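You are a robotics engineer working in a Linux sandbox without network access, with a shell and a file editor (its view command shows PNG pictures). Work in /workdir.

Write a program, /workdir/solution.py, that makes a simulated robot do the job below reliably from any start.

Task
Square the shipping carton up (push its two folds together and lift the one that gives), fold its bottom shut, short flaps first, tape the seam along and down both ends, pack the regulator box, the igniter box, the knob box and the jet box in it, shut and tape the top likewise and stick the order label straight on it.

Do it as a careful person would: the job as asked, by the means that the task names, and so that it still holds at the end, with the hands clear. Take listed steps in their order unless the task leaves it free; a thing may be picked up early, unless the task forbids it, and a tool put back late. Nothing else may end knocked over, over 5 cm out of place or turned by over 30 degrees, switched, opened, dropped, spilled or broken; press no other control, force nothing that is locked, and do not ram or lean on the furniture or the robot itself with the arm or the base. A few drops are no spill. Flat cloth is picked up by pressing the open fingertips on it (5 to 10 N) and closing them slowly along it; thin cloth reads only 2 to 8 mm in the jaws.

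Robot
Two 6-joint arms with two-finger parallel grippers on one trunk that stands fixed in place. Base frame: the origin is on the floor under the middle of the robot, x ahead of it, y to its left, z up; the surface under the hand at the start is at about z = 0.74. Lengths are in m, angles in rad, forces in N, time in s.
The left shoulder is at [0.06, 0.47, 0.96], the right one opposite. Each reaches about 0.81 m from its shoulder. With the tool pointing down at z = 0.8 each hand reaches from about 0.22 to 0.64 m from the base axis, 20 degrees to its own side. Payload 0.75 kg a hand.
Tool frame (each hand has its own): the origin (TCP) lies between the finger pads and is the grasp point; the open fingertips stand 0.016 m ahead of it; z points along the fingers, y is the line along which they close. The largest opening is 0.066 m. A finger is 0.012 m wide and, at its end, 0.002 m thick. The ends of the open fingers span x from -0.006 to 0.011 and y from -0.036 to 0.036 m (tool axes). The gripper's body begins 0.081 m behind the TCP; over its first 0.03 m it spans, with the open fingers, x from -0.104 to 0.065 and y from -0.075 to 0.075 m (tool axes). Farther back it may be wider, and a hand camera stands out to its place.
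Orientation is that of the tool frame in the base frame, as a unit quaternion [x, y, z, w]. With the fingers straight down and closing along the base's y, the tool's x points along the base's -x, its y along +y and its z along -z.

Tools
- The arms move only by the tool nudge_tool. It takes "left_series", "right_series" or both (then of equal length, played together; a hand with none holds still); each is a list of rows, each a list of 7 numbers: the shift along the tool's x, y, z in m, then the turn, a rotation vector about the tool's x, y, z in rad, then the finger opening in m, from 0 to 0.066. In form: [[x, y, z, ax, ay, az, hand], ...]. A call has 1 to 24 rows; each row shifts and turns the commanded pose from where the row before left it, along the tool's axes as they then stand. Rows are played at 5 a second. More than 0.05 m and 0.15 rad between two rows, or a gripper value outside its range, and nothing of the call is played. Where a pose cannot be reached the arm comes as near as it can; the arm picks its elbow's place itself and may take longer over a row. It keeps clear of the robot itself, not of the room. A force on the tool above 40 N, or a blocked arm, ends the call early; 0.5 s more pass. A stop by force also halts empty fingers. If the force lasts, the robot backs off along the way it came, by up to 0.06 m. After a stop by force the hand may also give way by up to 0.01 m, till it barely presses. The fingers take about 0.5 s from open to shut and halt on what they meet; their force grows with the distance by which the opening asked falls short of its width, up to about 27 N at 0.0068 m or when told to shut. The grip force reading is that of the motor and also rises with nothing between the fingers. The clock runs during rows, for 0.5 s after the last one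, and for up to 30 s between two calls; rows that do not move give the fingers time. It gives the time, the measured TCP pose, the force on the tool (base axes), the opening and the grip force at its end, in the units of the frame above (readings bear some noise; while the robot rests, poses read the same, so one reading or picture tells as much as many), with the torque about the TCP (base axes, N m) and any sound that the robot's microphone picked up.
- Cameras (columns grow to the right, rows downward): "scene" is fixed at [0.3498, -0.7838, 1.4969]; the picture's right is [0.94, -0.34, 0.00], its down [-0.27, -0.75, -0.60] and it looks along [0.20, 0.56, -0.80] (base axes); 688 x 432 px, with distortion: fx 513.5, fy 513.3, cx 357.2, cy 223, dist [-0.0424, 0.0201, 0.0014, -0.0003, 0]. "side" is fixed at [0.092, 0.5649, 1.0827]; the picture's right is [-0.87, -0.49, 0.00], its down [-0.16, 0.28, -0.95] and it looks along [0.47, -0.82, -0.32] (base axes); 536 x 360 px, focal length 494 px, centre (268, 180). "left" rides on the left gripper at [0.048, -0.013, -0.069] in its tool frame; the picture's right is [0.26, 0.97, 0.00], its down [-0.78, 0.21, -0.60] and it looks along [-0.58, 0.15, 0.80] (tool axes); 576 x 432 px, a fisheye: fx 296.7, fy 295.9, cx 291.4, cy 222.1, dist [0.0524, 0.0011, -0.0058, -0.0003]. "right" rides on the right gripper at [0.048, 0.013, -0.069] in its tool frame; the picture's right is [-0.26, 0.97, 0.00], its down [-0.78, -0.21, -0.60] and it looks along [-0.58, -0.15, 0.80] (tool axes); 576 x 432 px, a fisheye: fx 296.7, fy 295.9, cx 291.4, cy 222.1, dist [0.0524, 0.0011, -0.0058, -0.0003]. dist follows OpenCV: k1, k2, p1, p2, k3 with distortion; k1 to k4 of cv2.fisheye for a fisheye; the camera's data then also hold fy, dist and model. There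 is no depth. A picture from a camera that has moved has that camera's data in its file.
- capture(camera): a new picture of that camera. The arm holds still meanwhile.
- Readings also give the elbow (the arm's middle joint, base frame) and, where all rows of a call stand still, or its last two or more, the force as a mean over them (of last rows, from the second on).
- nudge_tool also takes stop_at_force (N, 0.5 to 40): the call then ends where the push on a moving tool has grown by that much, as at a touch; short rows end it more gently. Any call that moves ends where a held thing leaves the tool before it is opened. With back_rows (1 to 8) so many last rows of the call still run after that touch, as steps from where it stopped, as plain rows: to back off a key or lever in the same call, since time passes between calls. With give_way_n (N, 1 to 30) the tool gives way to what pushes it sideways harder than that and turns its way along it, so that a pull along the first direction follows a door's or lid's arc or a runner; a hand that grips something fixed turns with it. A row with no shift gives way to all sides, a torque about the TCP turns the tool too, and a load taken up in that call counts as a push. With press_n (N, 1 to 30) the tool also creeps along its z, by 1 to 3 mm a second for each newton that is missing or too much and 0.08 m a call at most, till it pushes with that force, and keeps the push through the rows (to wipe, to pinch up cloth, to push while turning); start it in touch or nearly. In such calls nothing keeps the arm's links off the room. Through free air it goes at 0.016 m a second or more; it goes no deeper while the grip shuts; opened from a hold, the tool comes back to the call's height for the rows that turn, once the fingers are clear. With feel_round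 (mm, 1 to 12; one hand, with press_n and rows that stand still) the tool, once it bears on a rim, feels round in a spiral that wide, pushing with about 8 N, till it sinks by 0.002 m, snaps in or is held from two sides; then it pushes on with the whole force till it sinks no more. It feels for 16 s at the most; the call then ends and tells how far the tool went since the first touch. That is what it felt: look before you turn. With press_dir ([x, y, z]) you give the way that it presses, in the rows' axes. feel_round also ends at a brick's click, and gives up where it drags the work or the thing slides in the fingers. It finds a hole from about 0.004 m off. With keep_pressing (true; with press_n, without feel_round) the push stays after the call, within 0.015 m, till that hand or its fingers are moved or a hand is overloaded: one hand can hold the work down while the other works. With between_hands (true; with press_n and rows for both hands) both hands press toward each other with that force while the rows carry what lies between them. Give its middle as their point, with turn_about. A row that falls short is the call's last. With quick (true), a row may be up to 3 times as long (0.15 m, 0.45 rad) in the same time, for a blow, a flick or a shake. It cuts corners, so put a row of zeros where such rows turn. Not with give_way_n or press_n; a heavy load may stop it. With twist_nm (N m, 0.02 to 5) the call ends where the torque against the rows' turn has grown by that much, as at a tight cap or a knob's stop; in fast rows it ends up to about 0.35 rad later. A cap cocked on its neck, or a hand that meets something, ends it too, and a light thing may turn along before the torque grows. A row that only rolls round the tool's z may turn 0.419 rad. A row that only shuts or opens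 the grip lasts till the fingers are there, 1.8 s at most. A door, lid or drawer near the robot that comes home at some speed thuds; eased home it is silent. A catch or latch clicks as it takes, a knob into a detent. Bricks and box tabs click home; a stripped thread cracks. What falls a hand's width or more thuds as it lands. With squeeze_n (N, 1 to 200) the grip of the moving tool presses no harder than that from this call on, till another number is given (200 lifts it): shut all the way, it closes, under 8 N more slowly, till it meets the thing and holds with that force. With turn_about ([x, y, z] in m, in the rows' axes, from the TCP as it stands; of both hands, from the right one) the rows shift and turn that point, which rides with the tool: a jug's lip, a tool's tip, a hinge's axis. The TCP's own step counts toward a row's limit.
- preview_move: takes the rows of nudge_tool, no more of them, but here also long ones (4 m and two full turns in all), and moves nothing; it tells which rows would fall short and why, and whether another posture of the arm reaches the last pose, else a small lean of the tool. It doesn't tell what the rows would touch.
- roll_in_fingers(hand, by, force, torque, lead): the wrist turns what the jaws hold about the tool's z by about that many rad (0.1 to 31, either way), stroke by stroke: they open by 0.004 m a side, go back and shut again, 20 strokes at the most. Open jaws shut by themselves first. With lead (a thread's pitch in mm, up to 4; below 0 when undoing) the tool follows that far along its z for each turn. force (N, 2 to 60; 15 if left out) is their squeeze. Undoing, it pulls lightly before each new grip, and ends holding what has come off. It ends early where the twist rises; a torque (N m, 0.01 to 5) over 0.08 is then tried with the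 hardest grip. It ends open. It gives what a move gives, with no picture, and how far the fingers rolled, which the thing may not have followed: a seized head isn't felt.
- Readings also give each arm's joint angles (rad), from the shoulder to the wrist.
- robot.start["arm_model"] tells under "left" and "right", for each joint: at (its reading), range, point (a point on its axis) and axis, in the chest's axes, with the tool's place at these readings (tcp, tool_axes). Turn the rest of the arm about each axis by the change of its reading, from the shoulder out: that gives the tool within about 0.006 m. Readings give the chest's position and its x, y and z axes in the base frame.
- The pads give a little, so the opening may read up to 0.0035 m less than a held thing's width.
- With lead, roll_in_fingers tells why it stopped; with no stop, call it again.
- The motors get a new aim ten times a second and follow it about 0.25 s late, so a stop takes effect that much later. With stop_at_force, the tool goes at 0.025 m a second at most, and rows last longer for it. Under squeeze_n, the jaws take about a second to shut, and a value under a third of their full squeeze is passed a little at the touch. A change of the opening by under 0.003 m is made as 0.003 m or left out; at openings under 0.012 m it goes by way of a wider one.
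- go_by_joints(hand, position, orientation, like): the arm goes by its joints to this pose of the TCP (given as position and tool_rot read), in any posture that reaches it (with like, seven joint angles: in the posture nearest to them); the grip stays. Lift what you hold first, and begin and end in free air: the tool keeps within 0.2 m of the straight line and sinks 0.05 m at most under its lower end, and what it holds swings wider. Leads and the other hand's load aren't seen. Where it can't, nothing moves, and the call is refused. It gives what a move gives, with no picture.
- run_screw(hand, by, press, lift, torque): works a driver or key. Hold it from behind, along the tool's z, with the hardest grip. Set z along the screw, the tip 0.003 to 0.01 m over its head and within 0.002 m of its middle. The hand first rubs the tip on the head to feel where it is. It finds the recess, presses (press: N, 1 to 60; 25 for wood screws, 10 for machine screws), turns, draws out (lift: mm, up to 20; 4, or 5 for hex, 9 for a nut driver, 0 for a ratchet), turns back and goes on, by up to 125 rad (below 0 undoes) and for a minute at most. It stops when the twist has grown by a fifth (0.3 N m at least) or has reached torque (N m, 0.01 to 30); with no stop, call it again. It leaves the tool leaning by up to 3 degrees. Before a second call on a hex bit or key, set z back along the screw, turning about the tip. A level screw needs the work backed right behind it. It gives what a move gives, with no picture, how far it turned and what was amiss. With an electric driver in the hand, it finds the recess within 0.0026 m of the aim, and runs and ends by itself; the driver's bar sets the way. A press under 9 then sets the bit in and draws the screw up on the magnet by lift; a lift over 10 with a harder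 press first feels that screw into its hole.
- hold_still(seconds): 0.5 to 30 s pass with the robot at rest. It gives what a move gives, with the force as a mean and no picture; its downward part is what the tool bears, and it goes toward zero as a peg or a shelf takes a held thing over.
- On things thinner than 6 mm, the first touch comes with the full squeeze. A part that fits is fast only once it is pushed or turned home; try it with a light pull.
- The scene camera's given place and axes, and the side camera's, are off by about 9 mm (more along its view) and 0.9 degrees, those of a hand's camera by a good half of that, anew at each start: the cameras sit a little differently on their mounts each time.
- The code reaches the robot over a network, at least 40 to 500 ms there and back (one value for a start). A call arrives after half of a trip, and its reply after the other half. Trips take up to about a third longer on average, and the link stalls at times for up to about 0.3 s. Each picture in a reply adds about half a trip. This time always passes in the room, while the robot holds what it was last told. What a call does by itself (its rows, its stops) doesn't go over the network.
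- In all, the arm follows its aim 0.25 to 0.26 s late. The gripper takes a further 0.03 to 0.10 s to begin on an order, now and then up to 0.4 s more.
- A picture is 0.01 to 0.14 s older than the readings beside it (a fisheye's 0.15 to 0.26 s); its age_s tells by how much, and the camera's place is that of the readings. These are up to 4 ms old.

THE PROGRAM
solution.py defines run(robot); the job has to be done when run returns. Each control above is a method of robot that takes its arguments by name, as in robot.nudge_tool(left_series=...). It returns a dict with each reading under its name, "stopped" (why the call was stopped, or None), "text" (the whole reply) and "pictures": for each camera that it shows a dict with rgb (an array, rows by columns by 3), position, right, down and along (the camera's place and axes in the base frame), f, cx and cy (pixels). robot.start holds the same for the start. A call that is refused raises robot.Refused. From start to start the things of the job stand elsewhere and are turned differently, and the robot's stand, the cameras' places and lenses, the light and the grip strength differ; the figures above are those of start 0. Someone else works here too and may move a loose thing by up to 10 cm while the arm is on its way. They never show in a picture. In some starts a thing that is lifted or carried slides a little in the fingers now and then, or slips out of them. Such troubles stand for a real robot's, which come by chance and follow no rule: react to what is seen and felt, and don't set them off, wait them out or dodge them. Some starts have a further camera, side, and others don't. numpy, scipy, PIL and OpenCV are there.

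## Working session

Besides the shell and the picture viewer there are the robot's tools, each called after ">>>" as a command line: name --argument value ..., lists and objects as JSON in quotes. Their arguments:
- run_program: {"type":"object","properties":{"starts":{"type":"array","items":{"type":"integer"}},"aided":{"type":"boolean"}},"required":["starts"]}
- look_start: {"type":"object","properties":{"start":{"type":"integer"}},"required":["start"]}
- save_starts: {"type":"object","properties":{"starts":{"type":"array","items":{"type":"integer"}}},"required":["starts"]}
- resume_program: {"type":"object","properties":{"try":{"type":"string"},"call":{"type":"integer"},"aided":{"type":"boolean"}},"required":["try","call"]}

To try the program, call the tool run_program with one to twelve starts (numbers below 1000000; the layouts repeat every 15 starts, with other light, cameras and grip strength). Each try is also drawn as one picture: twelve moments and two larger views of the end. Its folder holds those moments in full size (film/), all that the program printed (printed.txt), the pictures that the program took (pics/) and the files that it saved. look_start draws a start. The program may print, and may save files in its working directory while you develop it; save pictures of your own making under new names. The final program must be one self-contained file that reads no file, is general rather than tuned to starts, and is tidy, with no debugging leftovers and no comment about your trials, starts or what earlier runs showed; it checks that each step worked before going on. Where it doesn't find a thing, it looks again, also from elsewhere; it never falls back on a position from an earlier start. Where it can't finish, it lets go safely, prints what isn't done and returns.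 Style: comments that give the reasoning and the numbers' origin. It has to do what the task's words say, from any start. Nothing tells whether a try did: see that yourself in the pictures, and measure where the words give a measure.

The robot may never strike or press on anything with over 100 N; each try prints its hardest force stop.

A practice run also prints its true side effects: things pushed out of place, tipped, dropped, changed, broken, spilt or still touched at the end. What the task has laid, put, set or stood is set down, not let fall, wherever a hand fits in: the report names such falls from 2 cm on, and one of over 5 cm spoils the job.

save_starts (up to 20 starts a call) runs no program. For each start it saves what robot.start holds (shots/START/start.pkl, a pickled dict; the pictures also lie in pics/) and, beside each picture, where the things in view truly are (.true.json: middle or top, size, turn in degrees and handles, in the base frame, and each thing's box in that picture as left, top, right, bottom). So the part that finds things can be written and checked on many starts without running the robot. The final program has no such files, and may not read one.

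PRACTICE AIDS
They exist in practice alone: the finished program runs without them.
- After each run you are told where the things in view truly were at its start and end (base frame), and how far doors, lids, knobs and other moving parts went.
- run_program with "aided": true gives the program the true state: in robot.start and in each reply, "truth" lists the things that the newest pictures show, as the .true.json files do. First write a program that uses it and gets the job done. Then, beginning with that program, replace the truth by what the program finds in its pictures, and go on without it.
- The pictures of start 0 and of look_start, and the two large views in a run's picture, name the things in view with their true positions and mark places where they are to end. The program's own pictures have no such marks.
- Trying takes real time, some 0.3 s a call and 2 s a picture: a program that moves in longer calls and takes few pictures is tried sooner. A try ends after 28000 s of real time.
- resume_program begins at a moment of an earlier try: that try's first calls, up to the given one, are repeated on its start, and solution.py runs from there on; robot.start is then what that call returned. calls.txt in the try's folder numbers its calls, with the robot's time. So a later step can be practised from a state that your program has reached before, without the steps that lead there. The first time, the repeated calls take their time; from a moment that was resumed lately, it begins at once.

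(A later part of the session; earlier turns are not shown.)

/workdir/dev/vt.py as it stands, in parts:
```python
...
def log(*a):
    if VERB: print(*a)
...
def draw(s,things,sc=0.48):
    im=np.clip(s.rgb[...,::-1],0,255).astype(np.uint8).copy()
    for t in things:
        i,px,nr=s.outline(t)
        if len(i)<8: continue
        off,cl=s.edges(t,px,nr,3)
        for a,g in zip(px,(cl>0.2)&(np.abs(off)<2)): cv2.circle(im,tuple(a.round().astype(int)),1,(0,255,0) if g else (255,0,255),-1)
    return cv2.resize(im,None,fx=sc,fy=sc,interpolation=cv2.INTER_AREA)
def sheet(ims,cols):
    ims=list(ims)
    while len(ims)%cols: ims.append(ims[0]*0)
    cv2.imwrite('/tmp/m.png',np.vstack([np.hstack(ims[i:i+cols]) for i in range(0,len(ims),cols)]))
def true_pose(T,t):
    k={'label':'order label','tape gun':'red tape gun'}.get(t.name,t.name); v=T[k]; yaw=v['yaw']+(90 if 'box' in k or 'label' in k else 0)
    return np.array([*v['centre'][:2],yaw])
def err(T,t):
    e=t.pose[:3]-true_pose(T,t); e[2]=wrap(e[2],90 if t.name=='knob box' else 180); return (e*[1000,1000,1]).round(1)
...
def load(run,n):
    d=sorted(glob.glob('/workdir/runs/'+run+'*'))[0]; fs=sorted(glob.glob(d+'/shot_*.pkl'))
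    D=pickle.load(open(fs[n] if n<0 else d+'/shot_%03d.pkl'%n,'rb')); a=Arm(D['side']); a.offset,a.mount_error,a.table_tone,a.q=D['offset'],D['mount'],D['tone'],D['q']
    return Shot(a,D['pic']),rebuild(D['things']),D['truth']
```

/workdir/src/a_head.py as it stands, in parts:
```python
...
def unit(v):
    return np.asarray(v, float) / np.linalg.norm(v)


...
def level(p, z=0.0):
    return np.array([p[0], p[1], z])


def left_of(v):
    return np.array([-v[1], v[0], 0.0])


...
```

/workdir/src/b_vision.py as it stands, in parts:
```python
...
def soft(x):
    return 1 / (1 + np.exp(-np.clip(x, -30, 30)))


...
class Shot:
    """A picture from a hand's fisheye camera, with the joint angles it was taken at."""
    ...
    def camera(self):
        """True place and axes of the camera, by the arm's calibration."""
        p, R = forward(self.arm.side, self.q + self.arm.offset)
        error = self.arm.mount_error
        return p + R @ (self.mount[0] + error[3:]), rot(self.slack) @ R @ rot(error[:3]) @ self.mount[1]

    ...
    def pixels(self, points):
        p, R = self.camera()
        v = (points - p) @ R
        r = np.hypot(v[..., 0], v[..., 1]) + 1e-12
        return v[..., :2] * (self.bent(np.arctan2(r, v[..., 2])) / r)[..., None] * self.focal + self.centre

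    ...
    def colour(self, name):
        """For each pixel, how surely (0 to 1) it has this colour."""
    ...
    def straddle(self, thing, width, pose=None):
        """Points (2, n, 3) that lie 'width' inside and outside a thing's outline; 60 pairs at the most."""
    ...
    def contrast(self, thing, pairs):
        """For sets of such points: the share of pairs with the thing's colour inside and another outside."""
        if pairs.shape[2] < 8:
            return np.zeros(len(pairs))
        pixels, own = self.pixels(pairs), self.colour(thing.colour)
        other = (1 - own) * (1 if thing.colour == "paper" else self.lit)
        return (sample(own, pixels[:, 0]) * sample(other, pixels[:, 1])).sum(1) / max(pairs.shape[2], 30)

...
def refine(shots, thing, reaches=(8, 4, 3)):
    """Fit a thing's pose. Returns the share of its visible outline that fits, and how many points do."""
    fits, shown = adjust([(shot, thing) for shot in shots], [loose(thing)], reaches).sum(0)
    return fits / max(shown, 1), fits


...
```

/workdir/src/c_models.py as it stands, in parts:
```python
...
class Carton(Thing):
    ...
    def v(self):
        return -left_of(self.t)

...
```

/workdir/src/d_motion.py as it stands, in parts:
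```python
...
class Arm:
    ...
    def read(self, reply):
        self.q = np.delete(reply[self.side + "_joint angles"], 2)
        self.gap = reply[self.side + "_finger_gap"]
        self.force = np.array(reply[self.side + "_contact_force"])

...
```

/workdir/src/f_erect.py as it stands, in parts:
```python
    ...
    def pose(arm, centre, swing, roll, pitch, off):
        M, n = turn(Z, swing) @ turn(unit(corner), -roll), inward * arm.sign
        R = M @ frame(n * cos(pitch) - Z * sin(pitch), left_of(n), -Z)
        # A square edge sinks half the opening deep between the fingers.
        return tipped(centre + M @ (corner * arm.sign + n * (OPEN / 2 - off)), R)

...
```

```bash
cd /workdir; RUN=109_start30 dev/lg . 170 | awk '/STEP 13/{f=1} f' | grep -E "^shot" | head -3; cat src/b_vision.py
```

```text
shot 104 left [0.52 0.56 1.45 0.14 1.38 -2.73]
shot 105 left [0.76 0.02 1.72 0.33 1.15 -0.41]
shot 106 right [0.57 -0.12 1.9 0.38 1.17 -0.46]
# ------------------------------------------------------------------ vision
# Only the hand cameras are used: they can be put wherever the view is good.
# Each thing is a model of known size whose outline is fitted to colour edges.

def soft(x):
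    return 1 / (1 + np.exp(-np.clip(x, -30, 30)))


def tones(rgb):
    """Log ratios R/G and G/B, which shade leaves alone, and the log brightness."""
    c = np.log(rgb + 4)
    return np.stack([c[..., 0] - c[..., 1], c[..., 1] - c[..., 2], c.max(-1)], -1)


def sample(image, pixels):
    """Interpolated values at any array of pixel places; zero outside the picture."""
    flat = pixels.reshape(-1, 2).astype(np.float32)
    sheet = np.resize(flat, (len(flat) // 1000 + 1, 1000, 2))
    values = cv2.remap(image, sheet, None, cv2.INTER_LINEAR).reshape(-1, *image.shape[2:])
    return values[:len(flat)].reshape(*pixels.shape[:-1], *image.shape[2:])


def grid(xs, ys, z):
    return np.stack(np.broadcast_arrays(np.asarray(xs)[:, None], np.asarray(ys)[None, :], z), -1)


# Colours as log ratios (R/G, G/B) less those of the table top, which takes out the
# light and the camera's cast, each with the distance it may stray off that hue.
COLOURS = {"card": (0.18, 0.16, 0.07), "tape": (0.37, 0.70, 0.13), "paper": (-0.05, -0.18, 0.07),
           "blue": (-0.22, -0.50, 0.12), "red": (0.65, 0.07, 0.13), "green": (-0.36, 0.09, 0.12),
           "yellow": (0.12, 0.58, 0.10)}


class Shot:
    """A picture from a hand's fisheye camera, with the joint angles it was taken at."""

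    def __init__(self, arm, picture):
        self.arm, self.q = arm, arm.q.copy()
        self.focal = np.array([picture["f"], picture["fy"]])
        self.centre = np.array([picture["cx"], picture["cy"]])
        self.dist = picture["dist"]
        U, _, V = np.linalg.svd(np.column_stack([picture[k] for k in ("right", "down", "along")]))
        p, R = forward(arm.side, self.q)
        self.mount = R.T @ (picture["position"] - p), R.T @ U @ V
        self.slack = np.zeros(3)
        self.rgb = cv2.GaussianBlur(picture["rgb"].astype(np.float32), (0, 0), 0.8)
        tone = tones(cv2.GaussianBlur(self.rgb, (0, 0), 0.8))
        self.tone = tone - self.table_tone(tone).astype(np.float32)
        # The robot is nearly black: less than 0.4 of the table's brightness.
        self.lit = soft((self.tone[..., 2] + 0.9) / 0.08)
        self.maps = {}

    def table_tone(self, tone):
        """Tone of the table top, the brightest yellowish surface in the working area."""
        seen = sample(tone, self.pixels(grid(np.arange(0.31, 0.62, 0.005), np.arange(-0.6, 0.25, 0.005), TABLE)))
        seen = seen[seen[..., 2] > 3.5]
        known = self.arm.table_tone
        if known is not None:
            seen = seen[np.linalg.norm(seen[:, :2] - known[:2], axis=1) < 0.1]
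            if len(seen) < 300:
                return np.append(known[:2], np.percentile(tone[..., 2], 95))
        if not len(seen):
            raise Trouble("the table is not in view")
        green = seen[:, 2] - np.maximum(seen[:, 0], 0)
        found = np.median(seen[green >= np.percentile(green, 85 if known is None else 50)], axis=0)
        if known is None:
            self.arm.table_tone = found
        return found

    def camera(self):
        """True place and axes of the camera, by the arm's calibration."""
        p, R = forward(self.arm.side, self.q + self.arm.offset)
        error = self.arm.mount_error
        return p + R @ (self.mount[0] + error[3:]), rot(self.slack) @ R @ rot(error[:3]) @ self.mount[1]

    def bent(self, angle):
        k, a = self.dist, np.minimum(angle**2, 2.2)
        return angle * (1 + a * (k[0] + a * (k[1] + a * (k[2] + a * k[3]))))

    def pixels(self, points):
        p, R = self.camera()
        v = (points - p) @ R
        r = np.hypot(v[..., 0], v[..., 1]) + 1e-12
        return v[..., :2] * (self.bent(np.arctan2(r, v[..., 2])) / r)[..., None] * self.focal + self.centre

    def rays(self, pixels):
        m = (pixels - self.centre) / self.focal
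        r = np.linalg.norm(m, axis=-1, keepdims=True) + 1e-12
        angles = np.linspace(0, 1.6, 200)
        a = np.interp(r, self.bent(angles), angles)
        return np.concatenate([m / r * np.sin(a), np.cos(a)], -1) @ self.camera()[1].T

    def colour(self, name):
        """For each pixel, how surely (0 to 1) it has this colour."""
        if name not in self.maps:
            a, b, bright = np.moveaxis(self.tone, -1, 0)
            if name == "table":
                like = soft((0.07 - np.hypot(a, b)) / 0.012) * soft((bright + 0.7) / 0.08)
            else:
                ca, cb, stray = COLOURS[name]
                size = np.hypot(ca, cb)
                along, off = (a * ca + b * cb) / size**2, np.abs(a * cb - b * ca) / size
                floor = {"paper": -0.45, "tape": -1.8}.get(name, -1.3)
                like = (soft((along - 0.5) / 0.1) * soft((stray * (1 + 0.5 * np.maximum(along, 0)) - off) / 0.015)
                        * soft((bright - floor) / 0.08))
            self.maps[name] = like.astype(np.float32)
        return self.maps[name]

    def share(self, name, points):
        """Of those points that the robot does not hide: the share with this colour, and their count."""
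        pixels = self.pixels(points)
        seen = sample(self.lit, pixels) > 0.5
        return (sample(self.colour(name), pixels)[seen] > 0.5).mean() if seen.any() else 0.0, seen.sum()

    def silhouette(self, rim):
        """The mask of all faces, given by the pixels along their edges."""
        mask = np.zeros(self.lit.shape, np.uint8)
        for face in np.round(np.clip(rim, -2000, 2000) * 8).astype(np.int32):
            cv2.fillPoly(mask, [face.reshape(-1, 2)], 255, shift=3)
        return cv2.morphologyEx(mask, cv2.MORPH_CLOSE, np.ones((9, 9)))   # The slots between flaps do not show.

    def outline(self, thing, pose=None):
        """Which of a thing's edge points lie on its outline here, their pixels and outward normals."""
        rim = self.pixels(thing.rim(pose))
        mask = self.silhouette(rim)
        along = np.gradient(rim, axis=2)
        normal = (along / (np.linalg.norm(along, axis=-1, keepdims=True) + 1e-9))[..., ::-1] * [1, -1]
        ahead, behind = sample(mask, rim + 2 * normal) > 127, sample(mask, rim - 2 * normal) > 127
        good = (ahead != behind) & (rim > 4).all(-1) & (rim < np.array(mask.shape[::-1]) - 5).all(-1)
        good[:, :, [0, -1]] = False
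        index, rim = np.flatnonzero(good), rim.reshape(-1, 2)
        index = index[np.unique(np.round(rim[index] / 4), axis=0, return_index=True)[1]]
        return index, rim[index], np.where(ahead[..., None], -normal, normal).reshape(-1, 2)[index]

    def straddle(self, thing, width, pose=None):
        """Points (2, n, 3) that lie 'width' inside and outside a thing's outline; 60 pairs at the most."""
        index, pixels, normals = self.outline(thing, pose)
        thin = slice(None, None, len(index) // 60 + 1)
        points = thing.rim(pose).reshape(-1, 3)[index[thin]]
        out = self.rays(pixels[thin] + normals[thin]) - self.rays(pixels[thin])
        out *= width / np.linalg.norm(out, axis=1, keepdims=True)
        return np.array([points - out, points + out])

    def contrast(self, thing, pairs):
        """For sets of such points: the share of pairs with the thing's colour inside and another outside."""
        if pairs.shape[2] < 8:
            return np.zeros(len(pairs))
        pixels, own = self.pixels(pairs), self.colour(thing.colour)
        other = (1 - own) * (1 if thing.colour == "paper" else self.lit)
        return (sample(own, pixels[:, 0]) * sample(other, pixels[:, 1])).sum(1) / max(pairs.shape[2], 30)

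    def edges(self, thing, pixels, normals, reach):
        """Along each normal: the offset in pixels at which the thing's colour ends, and how clearly."""
        steps, rows = np.arange(-reach - 5, reach + 6), np.arange(len(pixels))
        line = pixels[:, None] + normals[:, None] * steps[:, None]
        own, rgb = sample(self.colour(thing.colour), line), sample(self.rgb, line)

        def mean(values, first, last):
            return np.mean([values[:, 5 + d:6 + d + 2 * reach] for d in range(first, last + 1)], axis=0)

        jump = mean(rgb, -3, -2) - mean(rgb, 2, 3)
        size = np.linalg.norm(jump, axis=-1)
        score = mean(own, -4, -2) * (1 - mean(own, 2, 5)) * size / (size + 10) * (1 - 0.3 * (steps[5:-5] / reach)**2)
        if thing.colour != "paper":  # An edge against black is a finger, except on the black label feeder.
            score *= mean(sample(self.lit, line), 3, 5)
        best = score.argmax(1)
        profile = np.einsum("nkc,nc->nk", rgb[rows[:, None], best[:, None] + np.arange(1, 10)], jump[rows, best])
        slope = np.maximum(-np.diff(profile), 0)**3 + 1e-9
        return steps[5 + best] + slope @ (np.arange(8) - 3.5) / slope.sum(1), score[rows, best]


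class Thing:
    """A model made of flat faces. Its pose is x, y, a heading in degrees and any further shape values."""

    def __init__(self, name, colour, shape, pose, z=TABLE, detail=12, swing=40, bulk=np.zeros((0, 4, 3)), heart=None):
        self.name, self.colour, self.shape, self.z, self.detail = name, colour, shape, z, detail
        self.pose, self.swing = np.array(pose, float), swing   # swing: how far a search tries other headings
        self.bulk, self.heart = bulk, heart   # parts of other colours; where its own is densest, if not in the middle

    @property
    def centre(self):
        return level(self.pose, self.z)

    @property
    def axes(self):
        return turn(Z, self.pose[2])

    def altered(self, index, values):
        """A copy with some values of the pose changed."""
        other = copy.copy(self)
        other.pose = self.pose.copy()
        other.pose[index] = values
        return other

    def faces(self, pose=None):
        pose = self.pose if pose is None else pose
        return self.shape(*pose[3:]) @ turn(Z, pose[2]).T + level(pose, self.z)

    def solid(self):
        return np.concatenate([self.faces(), self.bulk @ self.axes.T + self.centre])

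    def rim(self, pose=None):
        faces, s = self.faces(pose), np.linspace(0, 1, self.detail)[:, None]
        return faces[:, :, None] * (1 - s) + np.roll(faces, -1, 1)[:, :, None] * s


def seek(shots, thing, spot, heart, step):
    """Try poses that put a thing's heart within five steps of a spot, and keep the one with the best contrast."""
    radius = np.linalg.norm((thing.shape(*thing.pose[3:]) - heart)[..., :2], axis=-1).max()
    shifts = grid(np.arange(-5, 6) * step, np.arange(-5, 6) * step, 0).reshape(-1, 1, 1, 3)
    best = 0, thing.pose
    for course in thing.pose[2] + np.linspace(-1, 1, 2 * int(np.radians(thing.swing) * radius / step) + 3) * thing.swing:
        pose = np.array([*(spot - turn(Z, course) @ heart)[:2], course, *thing.pose[3:]])
        score = sum(shot.contrast(thing, shot.straddle(thing, 0.8 * step, pose) + shifts) for shot in shots)
        if score.max() > best[0]:
            best = score.max(), pose + np.pad(shifts[score.argmax(), 0, 0, :2], (0, len(pose) - 2))
    thing.pose = best[1]


def align(shot, things):
    """Turn a camera whose arm is not yet calibrated (it may be 7 degrees off) onto the known things."""
    place, axes = shot.camera()
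    tilts = np.radians(np.arange(-7, 7.1))
    turns = np.array(list(product(tilts, tilts, tilts[1::2]))) @ axes.T
    matrices = Rotation.from_rotvec(turns).as_matrix()[:, None]
    score = sum(shot.contrast(t, place + (shot.straddle(t, 0.016 * np.linalg.norm(t.centre - place)) - place) @ matrices)
                for t in things)
    if np.max(score) > 0.3:
        shot.slack[:] = turns[score.argmax()]
    return np.max(score) > 0.3


def adjust(pairs, unknowns, reaches=(8, 4, 3)):
    """Move the unknowns until each thing's outline lies on the edges in its shots.

    pairs: (shot, thing). unknowns: (array to change in place, its likely value, its spread).
    Returns for each pair the count of points that fit and the count that the robot does not hide."""
    slots = [(array, i, np.broadcast_to(likely, array.shape)[i], np.broadcast_to(spread, array.shape)[i])
             for array, likely, spread in unknowns for i in range(len(array))]
    for reach in reaches:
        rows, misfit, tally = [np.eye(len(slots))], [[(a[i] - likely) / spread for a, i, likely, spread in slots]], []
        for shot, thing in pairs:
            index, pixels, normals = shot.outline(thing)
            if len(index) < 8:
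                tally.append((0, 0))
                continue
            offset, clear = shot.edges(thing, pixels, normals, reach)
            fits = (clear > 0.2) & (np.abs(offset) < 2)
            tally.append((fits.sum(), (fits | (sample(shot.lit, pixels - 3 * normals) > 0.5)).sum()))
            # Errors of neighbouring points go together, so each counts as good to 3 pixels only.
            weight = np.sqrt(clear * (clear > 0.2) / (1 + (3 * offset / reach)**2)) / 3
            slopes = np.zeros((len(index), len(slots)))
            for j, (array, i, _, spread) in enumerate(slots):
                if any(array is a for a in (thing.pose, shot.slack, shot.arm.offset, shot.arm.mount_error)):
                    array[i] += 1e-3 * spread
                    slopes[:, j] = ((shot.pixels(thing.rim().reshape(-1, 3)[index]) - pixels) * normals).sum(1) / 1e-3
                    array[i] -= 1e-3 * spread
            rows.append(slopes * weight[:, None])
            misfit.append(-offset * weight)
        change = np.linalg.lstsq(np.vstack(rows), -np.concatenate(misfit), rcond=None)[0]
        for (array, i, _, spread), d in zip(slots, change):
            array[i] += d * spread
    return np.array(tally)


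def loose(thing):
    """A thing's pose as an unknown for adjust(), hardly tied to its present value."""
    return thing.pose, thing.pose.copy(), [0.03, 0.03, 15, 4, 6, 6, 6, 6][:len(thing.pose)]


def refine(shots, thing, reaches=(8, 4, 3)):
    """Fit a thing's pose. Returns the share of its visible outline that fits, and how many points do."""
    fits, shown = adjust([(shot, thing) for shot in shots], [loose(thing)], reaches).sum(0)
    return fits / max(shown, 1), fits


def find(shots, thing, zone):
    """Look for a thing anywhere in a zone (x from, to, y from, to): where its colour is densest,
    the outline is tried. Returns what refine() gives for the best place."""
    faces = thing.shape(*thing.pose[3:])
    low, high = faces.min((0, 1)), faces.max((0, 1))
    size, heart, start = (high - low)[:2].min(), (low + high) / 2 if thing.heart is None else thing.heart, thing.pose.copy()
    points = grid(np.arange(*zone[:2], 0.005), np.arange(*zone[2:], 0.005), thing.z + heart[2])
    votes = sum(sample(shot.colour(thing.colour), shot.pixels(points)) for shot in shots)
    votes = cv2.GaussianBlur(votes, (0, 0), 0.35 * size / 0.005, borderType=cv2.BORDER_CONSTANT)
    best = (0, 0), start
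    for _ in range(3):
        peak = points.reshape(-1, 3)[votes.argmax()]
        if votes.max() < 0.08 or best[0][0] > 0.7:
            break
        votes[np.linalg.norm(points - peak, axis=-1) < 0.6 * size] = 0
        thing.pose, step = start.copy(), np.clip(size / 16, 0.004, 0.012)
        seek(shots, thing, peak, heart, step)
        best = max(best, (refine(shots, thing, (12, 8, 4, 3) if step > 0.006 else (6, 4, 3)), thing.pose.copy()), key=lambda b: b[0][0] * b[0][1])
    thing.pose = best[1]
    return best[0]


def calibrate(shots, things, slack):
    """Fit the arms' joint offsets, their cameras' mounts and the things' poses to all shots at once.

    The spreads are the robot's stated errors. Each shot may turn by 'slack' (rad) on its own account."""
    arms = list(dict.fromkeys(shot.arm for shot in shots))
    unknowns = ([(arm.offset, 0, np.radians([0.7, 0.5, 0.5, 2.5, 2.5, 2.5])) for arm in arms]
                + [(arm.mount_error, 0, [0.008] * 3 + [0.0035] * 3) for arm in arms]
                + [(shot.slack, 0, slack) for shot in shots if slack] + [loose(thing) for thing in things])
    return adjust(list(product(shots, things)), unknowns, (10, 6) if slack > 0.005 else (5, 3)).reshape(len(shots), -1, 2)
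```

```bash
cd /workdir; python3 - <<'E'
exec(open('/workdir/dev/vt.py').read())
s,things,T=load('109_start30',104)
b=things['jet box']
print(b.pose,T['jet box']['centre'],T['jet box']['yaw'])
print(refine([s],b),b.pose)
im=draw(s,[b],1.0)
m=cv2.cvtColor((s.colour('yellow')*255).astype(np.uint8),cv2.COLOR_GRAY2BGR)
c=s.pixels(b.centre).astype(int); print(c)
crop=lambda i: cv2.resize(i[max(c[1]-110,0):c[1]+90,c[0]-110:c[0]+110],None,fx=2,fy=2)
raw=np.clip(s.rgb[...,::-1],0,255).astype(np.uint8)
sheet([crop(raw),crop(im),crop(m)],3)
for d in [(0,0),(-20,0),(20,0),(0,20),(0,-20),(0,-35),(0,35),(0,-70)]: print(d,s.tone[c[1]+d[1],c[0]+d[0]].round(2))
E
```

```text
[ 0.396  0.227 87.722] [0.397, 0.232, 0.753] 179.0
(np.float64(0.4), np.int64(22)) [ 0.395  0.228 88.197]
[293 108]
(0, 0) [-0.   -0.16  0.14]
(-20, 0) [-0.01 -0.16  0.2 ]
(20, 0) [-0.03 -0.14  0.08]
(0, 20) [ 0.01 -0.15  0.23]
(0, -20) [ 0.3   0.78 -0.45]
(0, -35) [ 0.17  0.14 -0.74]
(0, 35) [-0.03 -0.17  0.1 ]
(0, -70) [ 0.01  0.01 -0.01]
```

View /tmp/m.png

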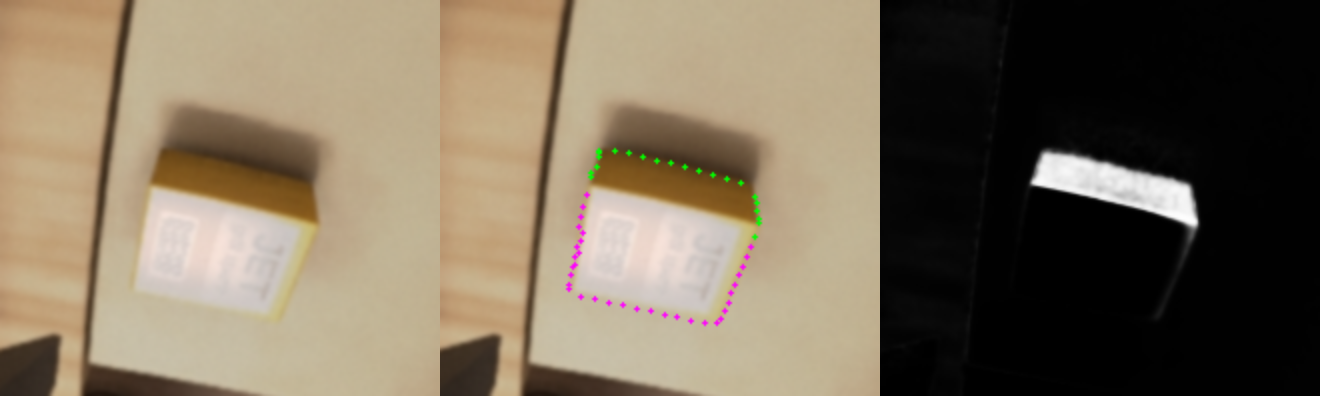

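```bash
cd /workdir; cat > dev/gla.py <<'E'
exec(open('/workdir/dev/vt.py').read())
import re
np.set_printoptions(precision=2,suppress=True,linewidth=200)
old=Shot.colour
def colour(s,name):
    if name.endswith('+'):
        if name not in s.maps: s.maps[name]=np.maximum(old(s,name[:-1]),old(s,'paper'))
        return s.maps[name]
    return old(s,name)
Shot.colour=colour
rows=[]
for d in sorted(glob.glob('runs/10[039]_*')):
    L=open(d+'/log.txt').read().split('\n')
    for i,l in enumerate(L[:-1]):
        m=re.match(r'shot (\d+) ',l); k=re.match(r'\s*locate (\w+ box)',L[i+1])
        if not(m and k): continue
        s,things,T=load(d[5:],int(m[1]))
        b=things.get(k[1])
        if b is None or np.linalg.norm(s.camera()[0]-b.centre)>0.21 or k[1] not in T or abs(T[k[1]]['tilt'])>5: continue
        out=[]
        for c in (b.colour,b.colour+'+'):
            t=copy.copy(b); t.pose=b.pose.copy(); t.colour=c
            f=refine([s],t,(12,8,4,3)); out+=[*f,*err(T,t)]
        rows.append(out)
        if out[0]<0.66 or out[5]<0.66 or np.abs(np.array(out[2:5])-out[7:10]).max()>2: print(d[5:],m[1],k[1],np.array(out[:5]),np.array(out[5:]),'was',err(T,b))
R=np.array(rows); print(len(R),np.median(R[:,0]),np.median(R[:,5]),np.percentile(R[:,0],[1,5,20]),np.percentile(R[:,5],[1,5,20]))
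E
timeout 560 python3 dev/gla.py
```

```text
100_start1 17 knob box [ 0.6 30.  -1.8  1.  -0.3] [ 0.6 30.  -1.8  1.  -0.3] was [-1.2  1.  -0.1]
100_start1 60 knob box [ 0.44 20.   -2.1   2.6  -0.1 ] [ 0.67 30.   -0.1   1.7   1.  ] was [-0.8  1.6  1.6]
100_start2 61 knob box [ 0.38 21.   -3.1  -1.2  -1.5 ] [ 0.39 21.   -3.1  -1.2  -1.5 ] was [-3.6 -2.6 -1.1]
100_start2 73 knob box [ 0.55 31.   -2.8  -1.   -0.2 ] [ 0.55 31.   -2.8  -1.   -0.2 ] was [-3.2 -3.1 -0.3]
100_start3 58 igniter box [ 0.71 42.   -9.2   0.8  -0.8 ] [ 0.62 39.   -9.    0.7  -1.  ] was [-7.5 -0.6 -0.2]
100_start5 21 knob box [ 0.45 25.   -8.9  -5.    1.1 ] [ 0.52 28.   -9.3  -4.6   1.1 ] was [-9.8 -4.4 -0.2]
100_start5 26 regulator box [ 0.4 20.  -6.3 -2.7 -0. ] [ 0.61 31.   -6.1  -3.1  -0.1 ] was [-5.5 -4.4 -0.6]
100_start5 29 regulator box [ 0.46 25.   -5.5  -5.3  -1.4 ] [ 0.8 41.  -6.1 -4.4 -1.5] was [-5.7 -4.6 -1.3]
100_start5 30 regulator box [ 0.4 21.  -5.4 -5.3 -0.8] [ 0.88 46.   -5.8  -4.9  -0.8 ] was [ -7.  -3. -12.]
103_start15 23 knob box [ 0.66 40.   -5.   -0.6  -0.2 ] [ 0.66 40.   -5.   -0.6  -0.3 ] was [-5.6 -1.6 -0.9]
103_start15 26 knob box [ 0.65 40.   -4.1   0.2   0.4 ] [ 0.65 40.   -4.1   0.2   0.4 ] was [-5. -5.  1.]
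103_start16 27 jet box [ 0.55 29.    1.6   2.5  -0.5 ] [ 0.56 30.    1.6   2.5  -0.7 ] was [ 2.  5. -1.]
103_start16 69 knob box [ 0.54 27.   -2.5   1.2  -0.2 ] [ 0.57 26.   -0.7   0.5   2.  ] was [-0.8  0.4  1.7]
103_start17 22 igniter box [ 0.7 35.  -1.  -0.3 -0.6] [ 0.61 31.   -1.1  -0.3  -0.6 ] was [-2. -3. -1.]
103_start2 71 knob box [ 0.36 20.   -2.8  -1.6  -1.1 ] [ 0.36 20.   -2.8  -1.6  -1.1 ] was [-3.8 -3.1 -0.7]
103_start21 15 igniter box [ 0.61 34.   -0.2  -3.2   0.3 ] [ 0.61 34.   -0.2  -3.2   0.3 ] was [-1.5 -1.8  0.5]
103_start21 68 jet box [ 0.51 27.   -2.8  -2.1  -0.8 ] [ 0.8 43.  -1.1 -1.9 -1.4] was [-2.9 -2.7  0.3]
103_start22 100 knob box [ 0.48 22.   -2.3   2.8   0.  ] [ 0.58 28.   -0.5   2.1   0.8 ] was [-2.1  2.   0.2]
103_start26 31 jet box [ 0.6 29.  -2.   0.3 -0.6] [ 0.6 29.  -2.   0.3 -0.6] was [-2.2  1.1 -0.4]
109_start15 26 knob box [ 0.72 44.   -5.   -0.4  -0.6 ] [ 0.52 32.   -7.7   0.8  -0.1 ] was [-14.  -2.  -1.]
109_start22 69 igniter box [ 0.56 36.   -3.4   1.   -0.5 ] [ 0.59 37.   -3.6   1.4  -0.9 ] was [-3.1  1.4 -0.7]
109_start28 64 knob box [ 0.45 19.   -6.8   6.4   0.4 ] [ 0.5 20.  -6.7  6.1  0.9] was [-6.8  5.1  1.3]
109_start28 71 knob box [ 0.42 17.   -7.1   6.8  -0.1 ] [ 0.59 24.   -7.1   6.5   0.7 ] was [-6.5  5.2  0.2]
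109_start28 76 knob box [ 0.47 19.   -7.1   7.1   0.3 ] [ 0.49 19.   -7.    6.9   0.5 ] was [-6.2  5.4  0. ]
109_start30 104 jet box [ 0.39 22.   -2.3  -4.4  -1.  ] [ 0.68 38.   -1.5  -5.3   1.  ] was [-1.1 -4.6 -1.3]
109_start30 109 jet box [ 0.38 21.   -2.3  -4.5  -1.1 ] [ 0.76 42.   -1.4  -5.2   0.7 ] was [-0.9 -5.   0. ]
109_start30 114 jet box [ 0.4 23.  -2.5 -4.6 -0.7] [ 0.72 39.   -1.5  -5.2   1.1 ] was [-0.8 -4.8 -0.4]
109_start30 121 jet box [ 0.4 23.  -2.1 -4.6 -1.8] [ 0.78 42.   -1.1  -5.4   0.2 ] was [-0.7 -4.4 -0.3]
109_start30 127 jet box [ 0.36 21.   -1.9  -4.6  -1.7 ] [ 0.76 42.   -1.   -5.5   0.4 ] was [-0.5 -4.7 -1.1]
109_start31 20 igniter box [ 0.64 38.   -0.   -1.6   0.8 ] [ 0.64 38.   -0.   -1.6   0.8 ] was [-0.1 -0.4 -0. ]
109_start31 28 jet box [ 0.63 31.   -0.2  -1.4  -0.8 ] [ 0.63 31.   -0.2  -1.4  -0.8 ] was [-0.3 -0.2 -2.3]
294 0.8879928315412187 0.8976975405546834 [0.38 0.48 0.75] [0.5  0.61 0.76]
```

```bash
cd /workdir; grep -h "in hand" runs/10[039]_*/log.txt | awk '{print $6}' | sort -n | awk '{a[NR]=$1} END{print NR, a[1],a[int(NR*.01)+1],a[int(NR*.02)],a[int(NR*.05)],a[int(NR*.1)],a[int(NR*.5)]}'; for f in runs/10[039]_*/log.txt; do grep -B1 -A1 "in hand" $f | awk -v f=$(basename $(dirname $f)) '/^shot/{s=$2} /in hand/{ if ($6<0.2 || $5>8 || $5<-8) {getline n; print f,s,$3,$4,$5,$6,substr(n,1,70)}}'; done
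```

```text
340 0.02 0.09 0.13 0.32 0.38 0.57
103_start16 16 igniter box 0 0.02 MISHAP the igniter box sits askew in the fingers
103_start2 72 knob box 10 0.57       ~ 949 knob box [-2. 25. 93.] 0; short heat tent [86.  0.  0.] -1
103_start2 73 knob box 10 0.5       ~ 958 knob box [   6.   -4. -175.] 0
103_start26 24 knob box -4 0.12 MISHAP the knob box sits askew in the fingers
109_start15 25 knob box 12 0.31       ~ 238 knob box [ 52. -29. -75.] 1
109_start26 24 knob box 4 0.08 MISHAP the knob box sits askew in the fingers
109_start28 65 knob box -12 0.08 MISHAP the knob box sits askew in the fingers
109_start28 77 knob box -4 0.13       ~ 1023 knob box [17. 12. 93.] 1
109_start31 16 igniter box 2 0.09 MISHAP the igniter box sits askew in the fingers
109_start34 67 jet box -4 0.14       ~ 1000 jet box [  -4.   -3. -143.] 0
```

```bash
cd /workdir; python3 - <<'E'
exec(open('/workdir/dev/vt.py').read())
ims=[]
for run,n in [('103_start16',16),('103_start26',24),('109_start26',24),('109_start28',65),('109_start31',16),('109_start34',67),('103_start2',72),('109_start15',25)]:
    s,things,T=load(run,n)
    ims.append(cv2.resize(np.clip(s.rgb[...,::-1],0,255).astype(np.uint8),None,fx=0.55,fy=0.55,interpolation=cv2.INTER_AREA))
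sheet(ims,4)
E
```

```text
(no output)
```

View /tmp/m.png

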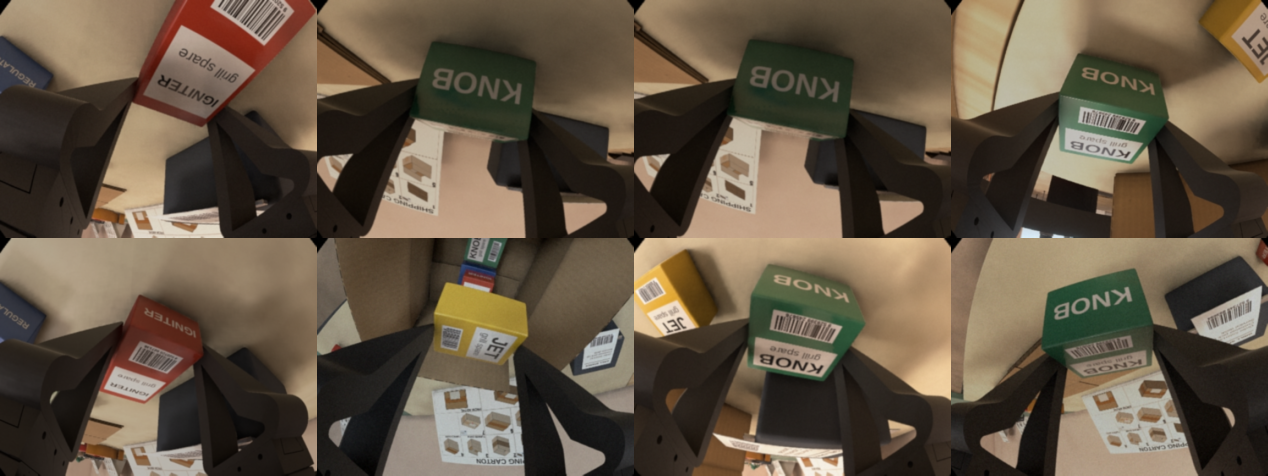

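```bash
cd /workdir; cat > dev/ih.py <<'E'
exec(open('/workdir/dev/vt.py').read())
import re
np.set_printoptions(precision=2,suppress=True,linewidth=200)
rows=[];ims=[]
for d in sorted(glob.glob('runs/10[039]_*')):
    L=open(d+'/log.txt').read().split('\n')
    for i,l in enumerate(L[:-1]):
        m=re.match(r'shot (\d+) ',l); k=re.match(r'\s*in hand (\w+ box) (\S+) (\S+)',L[i+1])
        if not(m and k): continue
        if float(k[3])>0.3 and int(m[1])%4: continue
        s,things,T=load(d[5:],int(m[1]))
        if k[1] not in T: continue
        b=things[k[1]]; v=T[k[1]]; pose=true_pose(T,b); b.z=v['centre'][2]-b.size[2]/2
        R=s.arm.pose[1]; along=unit(left_of(R[:,1])); tcp=s.arm.pose[0]
        pose[:2]-=level(R[:,1])[:2]*((level(pose)-level(tcp))@R[:,1])
        slides=np.arange(-0.024,0.025,0.002)
        pairs=[s.straddle(b,0.003,pose+level(along)*x) for x in slides]
        out=[]
        for mode in (0,1):
            if mode:
                s.tone[...,2]+=0.5; s.lit=soft((s.tone[...,2]+0.9)/0.08).astype(np.float32); s.maps={}
            sc=np.array([s.contrast(b,p[None])[0] for p in pairs])-5*np.abs(slides)
            out+=[slides[sc.argmax()]*1000,sc.max()]
        rows.append(out)
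        if min(out[1],out[3])<0.25 or abs(out[0]-out[2])>2.1: print(d[5:],m[1],k[1],k[2],k[3],np.array(out),'tilt',v['tilt'])
R=np.array(rows); print(len(R),np.percentile(R[:,1],[1,5,20,50]),np.percentile(R[:,3],[1,5,20,50]))
E
timeout 560 python3 dev/ih.py
```

```text
103_start16 16 igniter box 0 0.02 [0.   0.21 2.   0.24] tilt 0
103_start16 76 jet box 2 0.69 [-2.    0.69  2.    0.81] tilt 0
103_start18 84 jet box 2 0.53 [2.   0.47 6.   0.65] tilt 1
103_start26 24 knob box -4 0.12 [4.   0.23 2.   0.49] tilt 0
109_start26 24 knob box 4 0.08 [2.   0.2  2.   0.45] tilt 0
109_start28 65 knob box -12 0.08 [-8.    0.14 -8.    0.16] tilt 0
109_start28 77 knob box -4 0.13 [-8.    0.16 -8.    0.19] tilt 0
109_start30 92 knob box 2 0.65 [ 0.    0.52 -4.    0.55] tilt 0
128 [0.17 0.31 0.45 0.59] [0.2  0.45 0.55 0.68]
```

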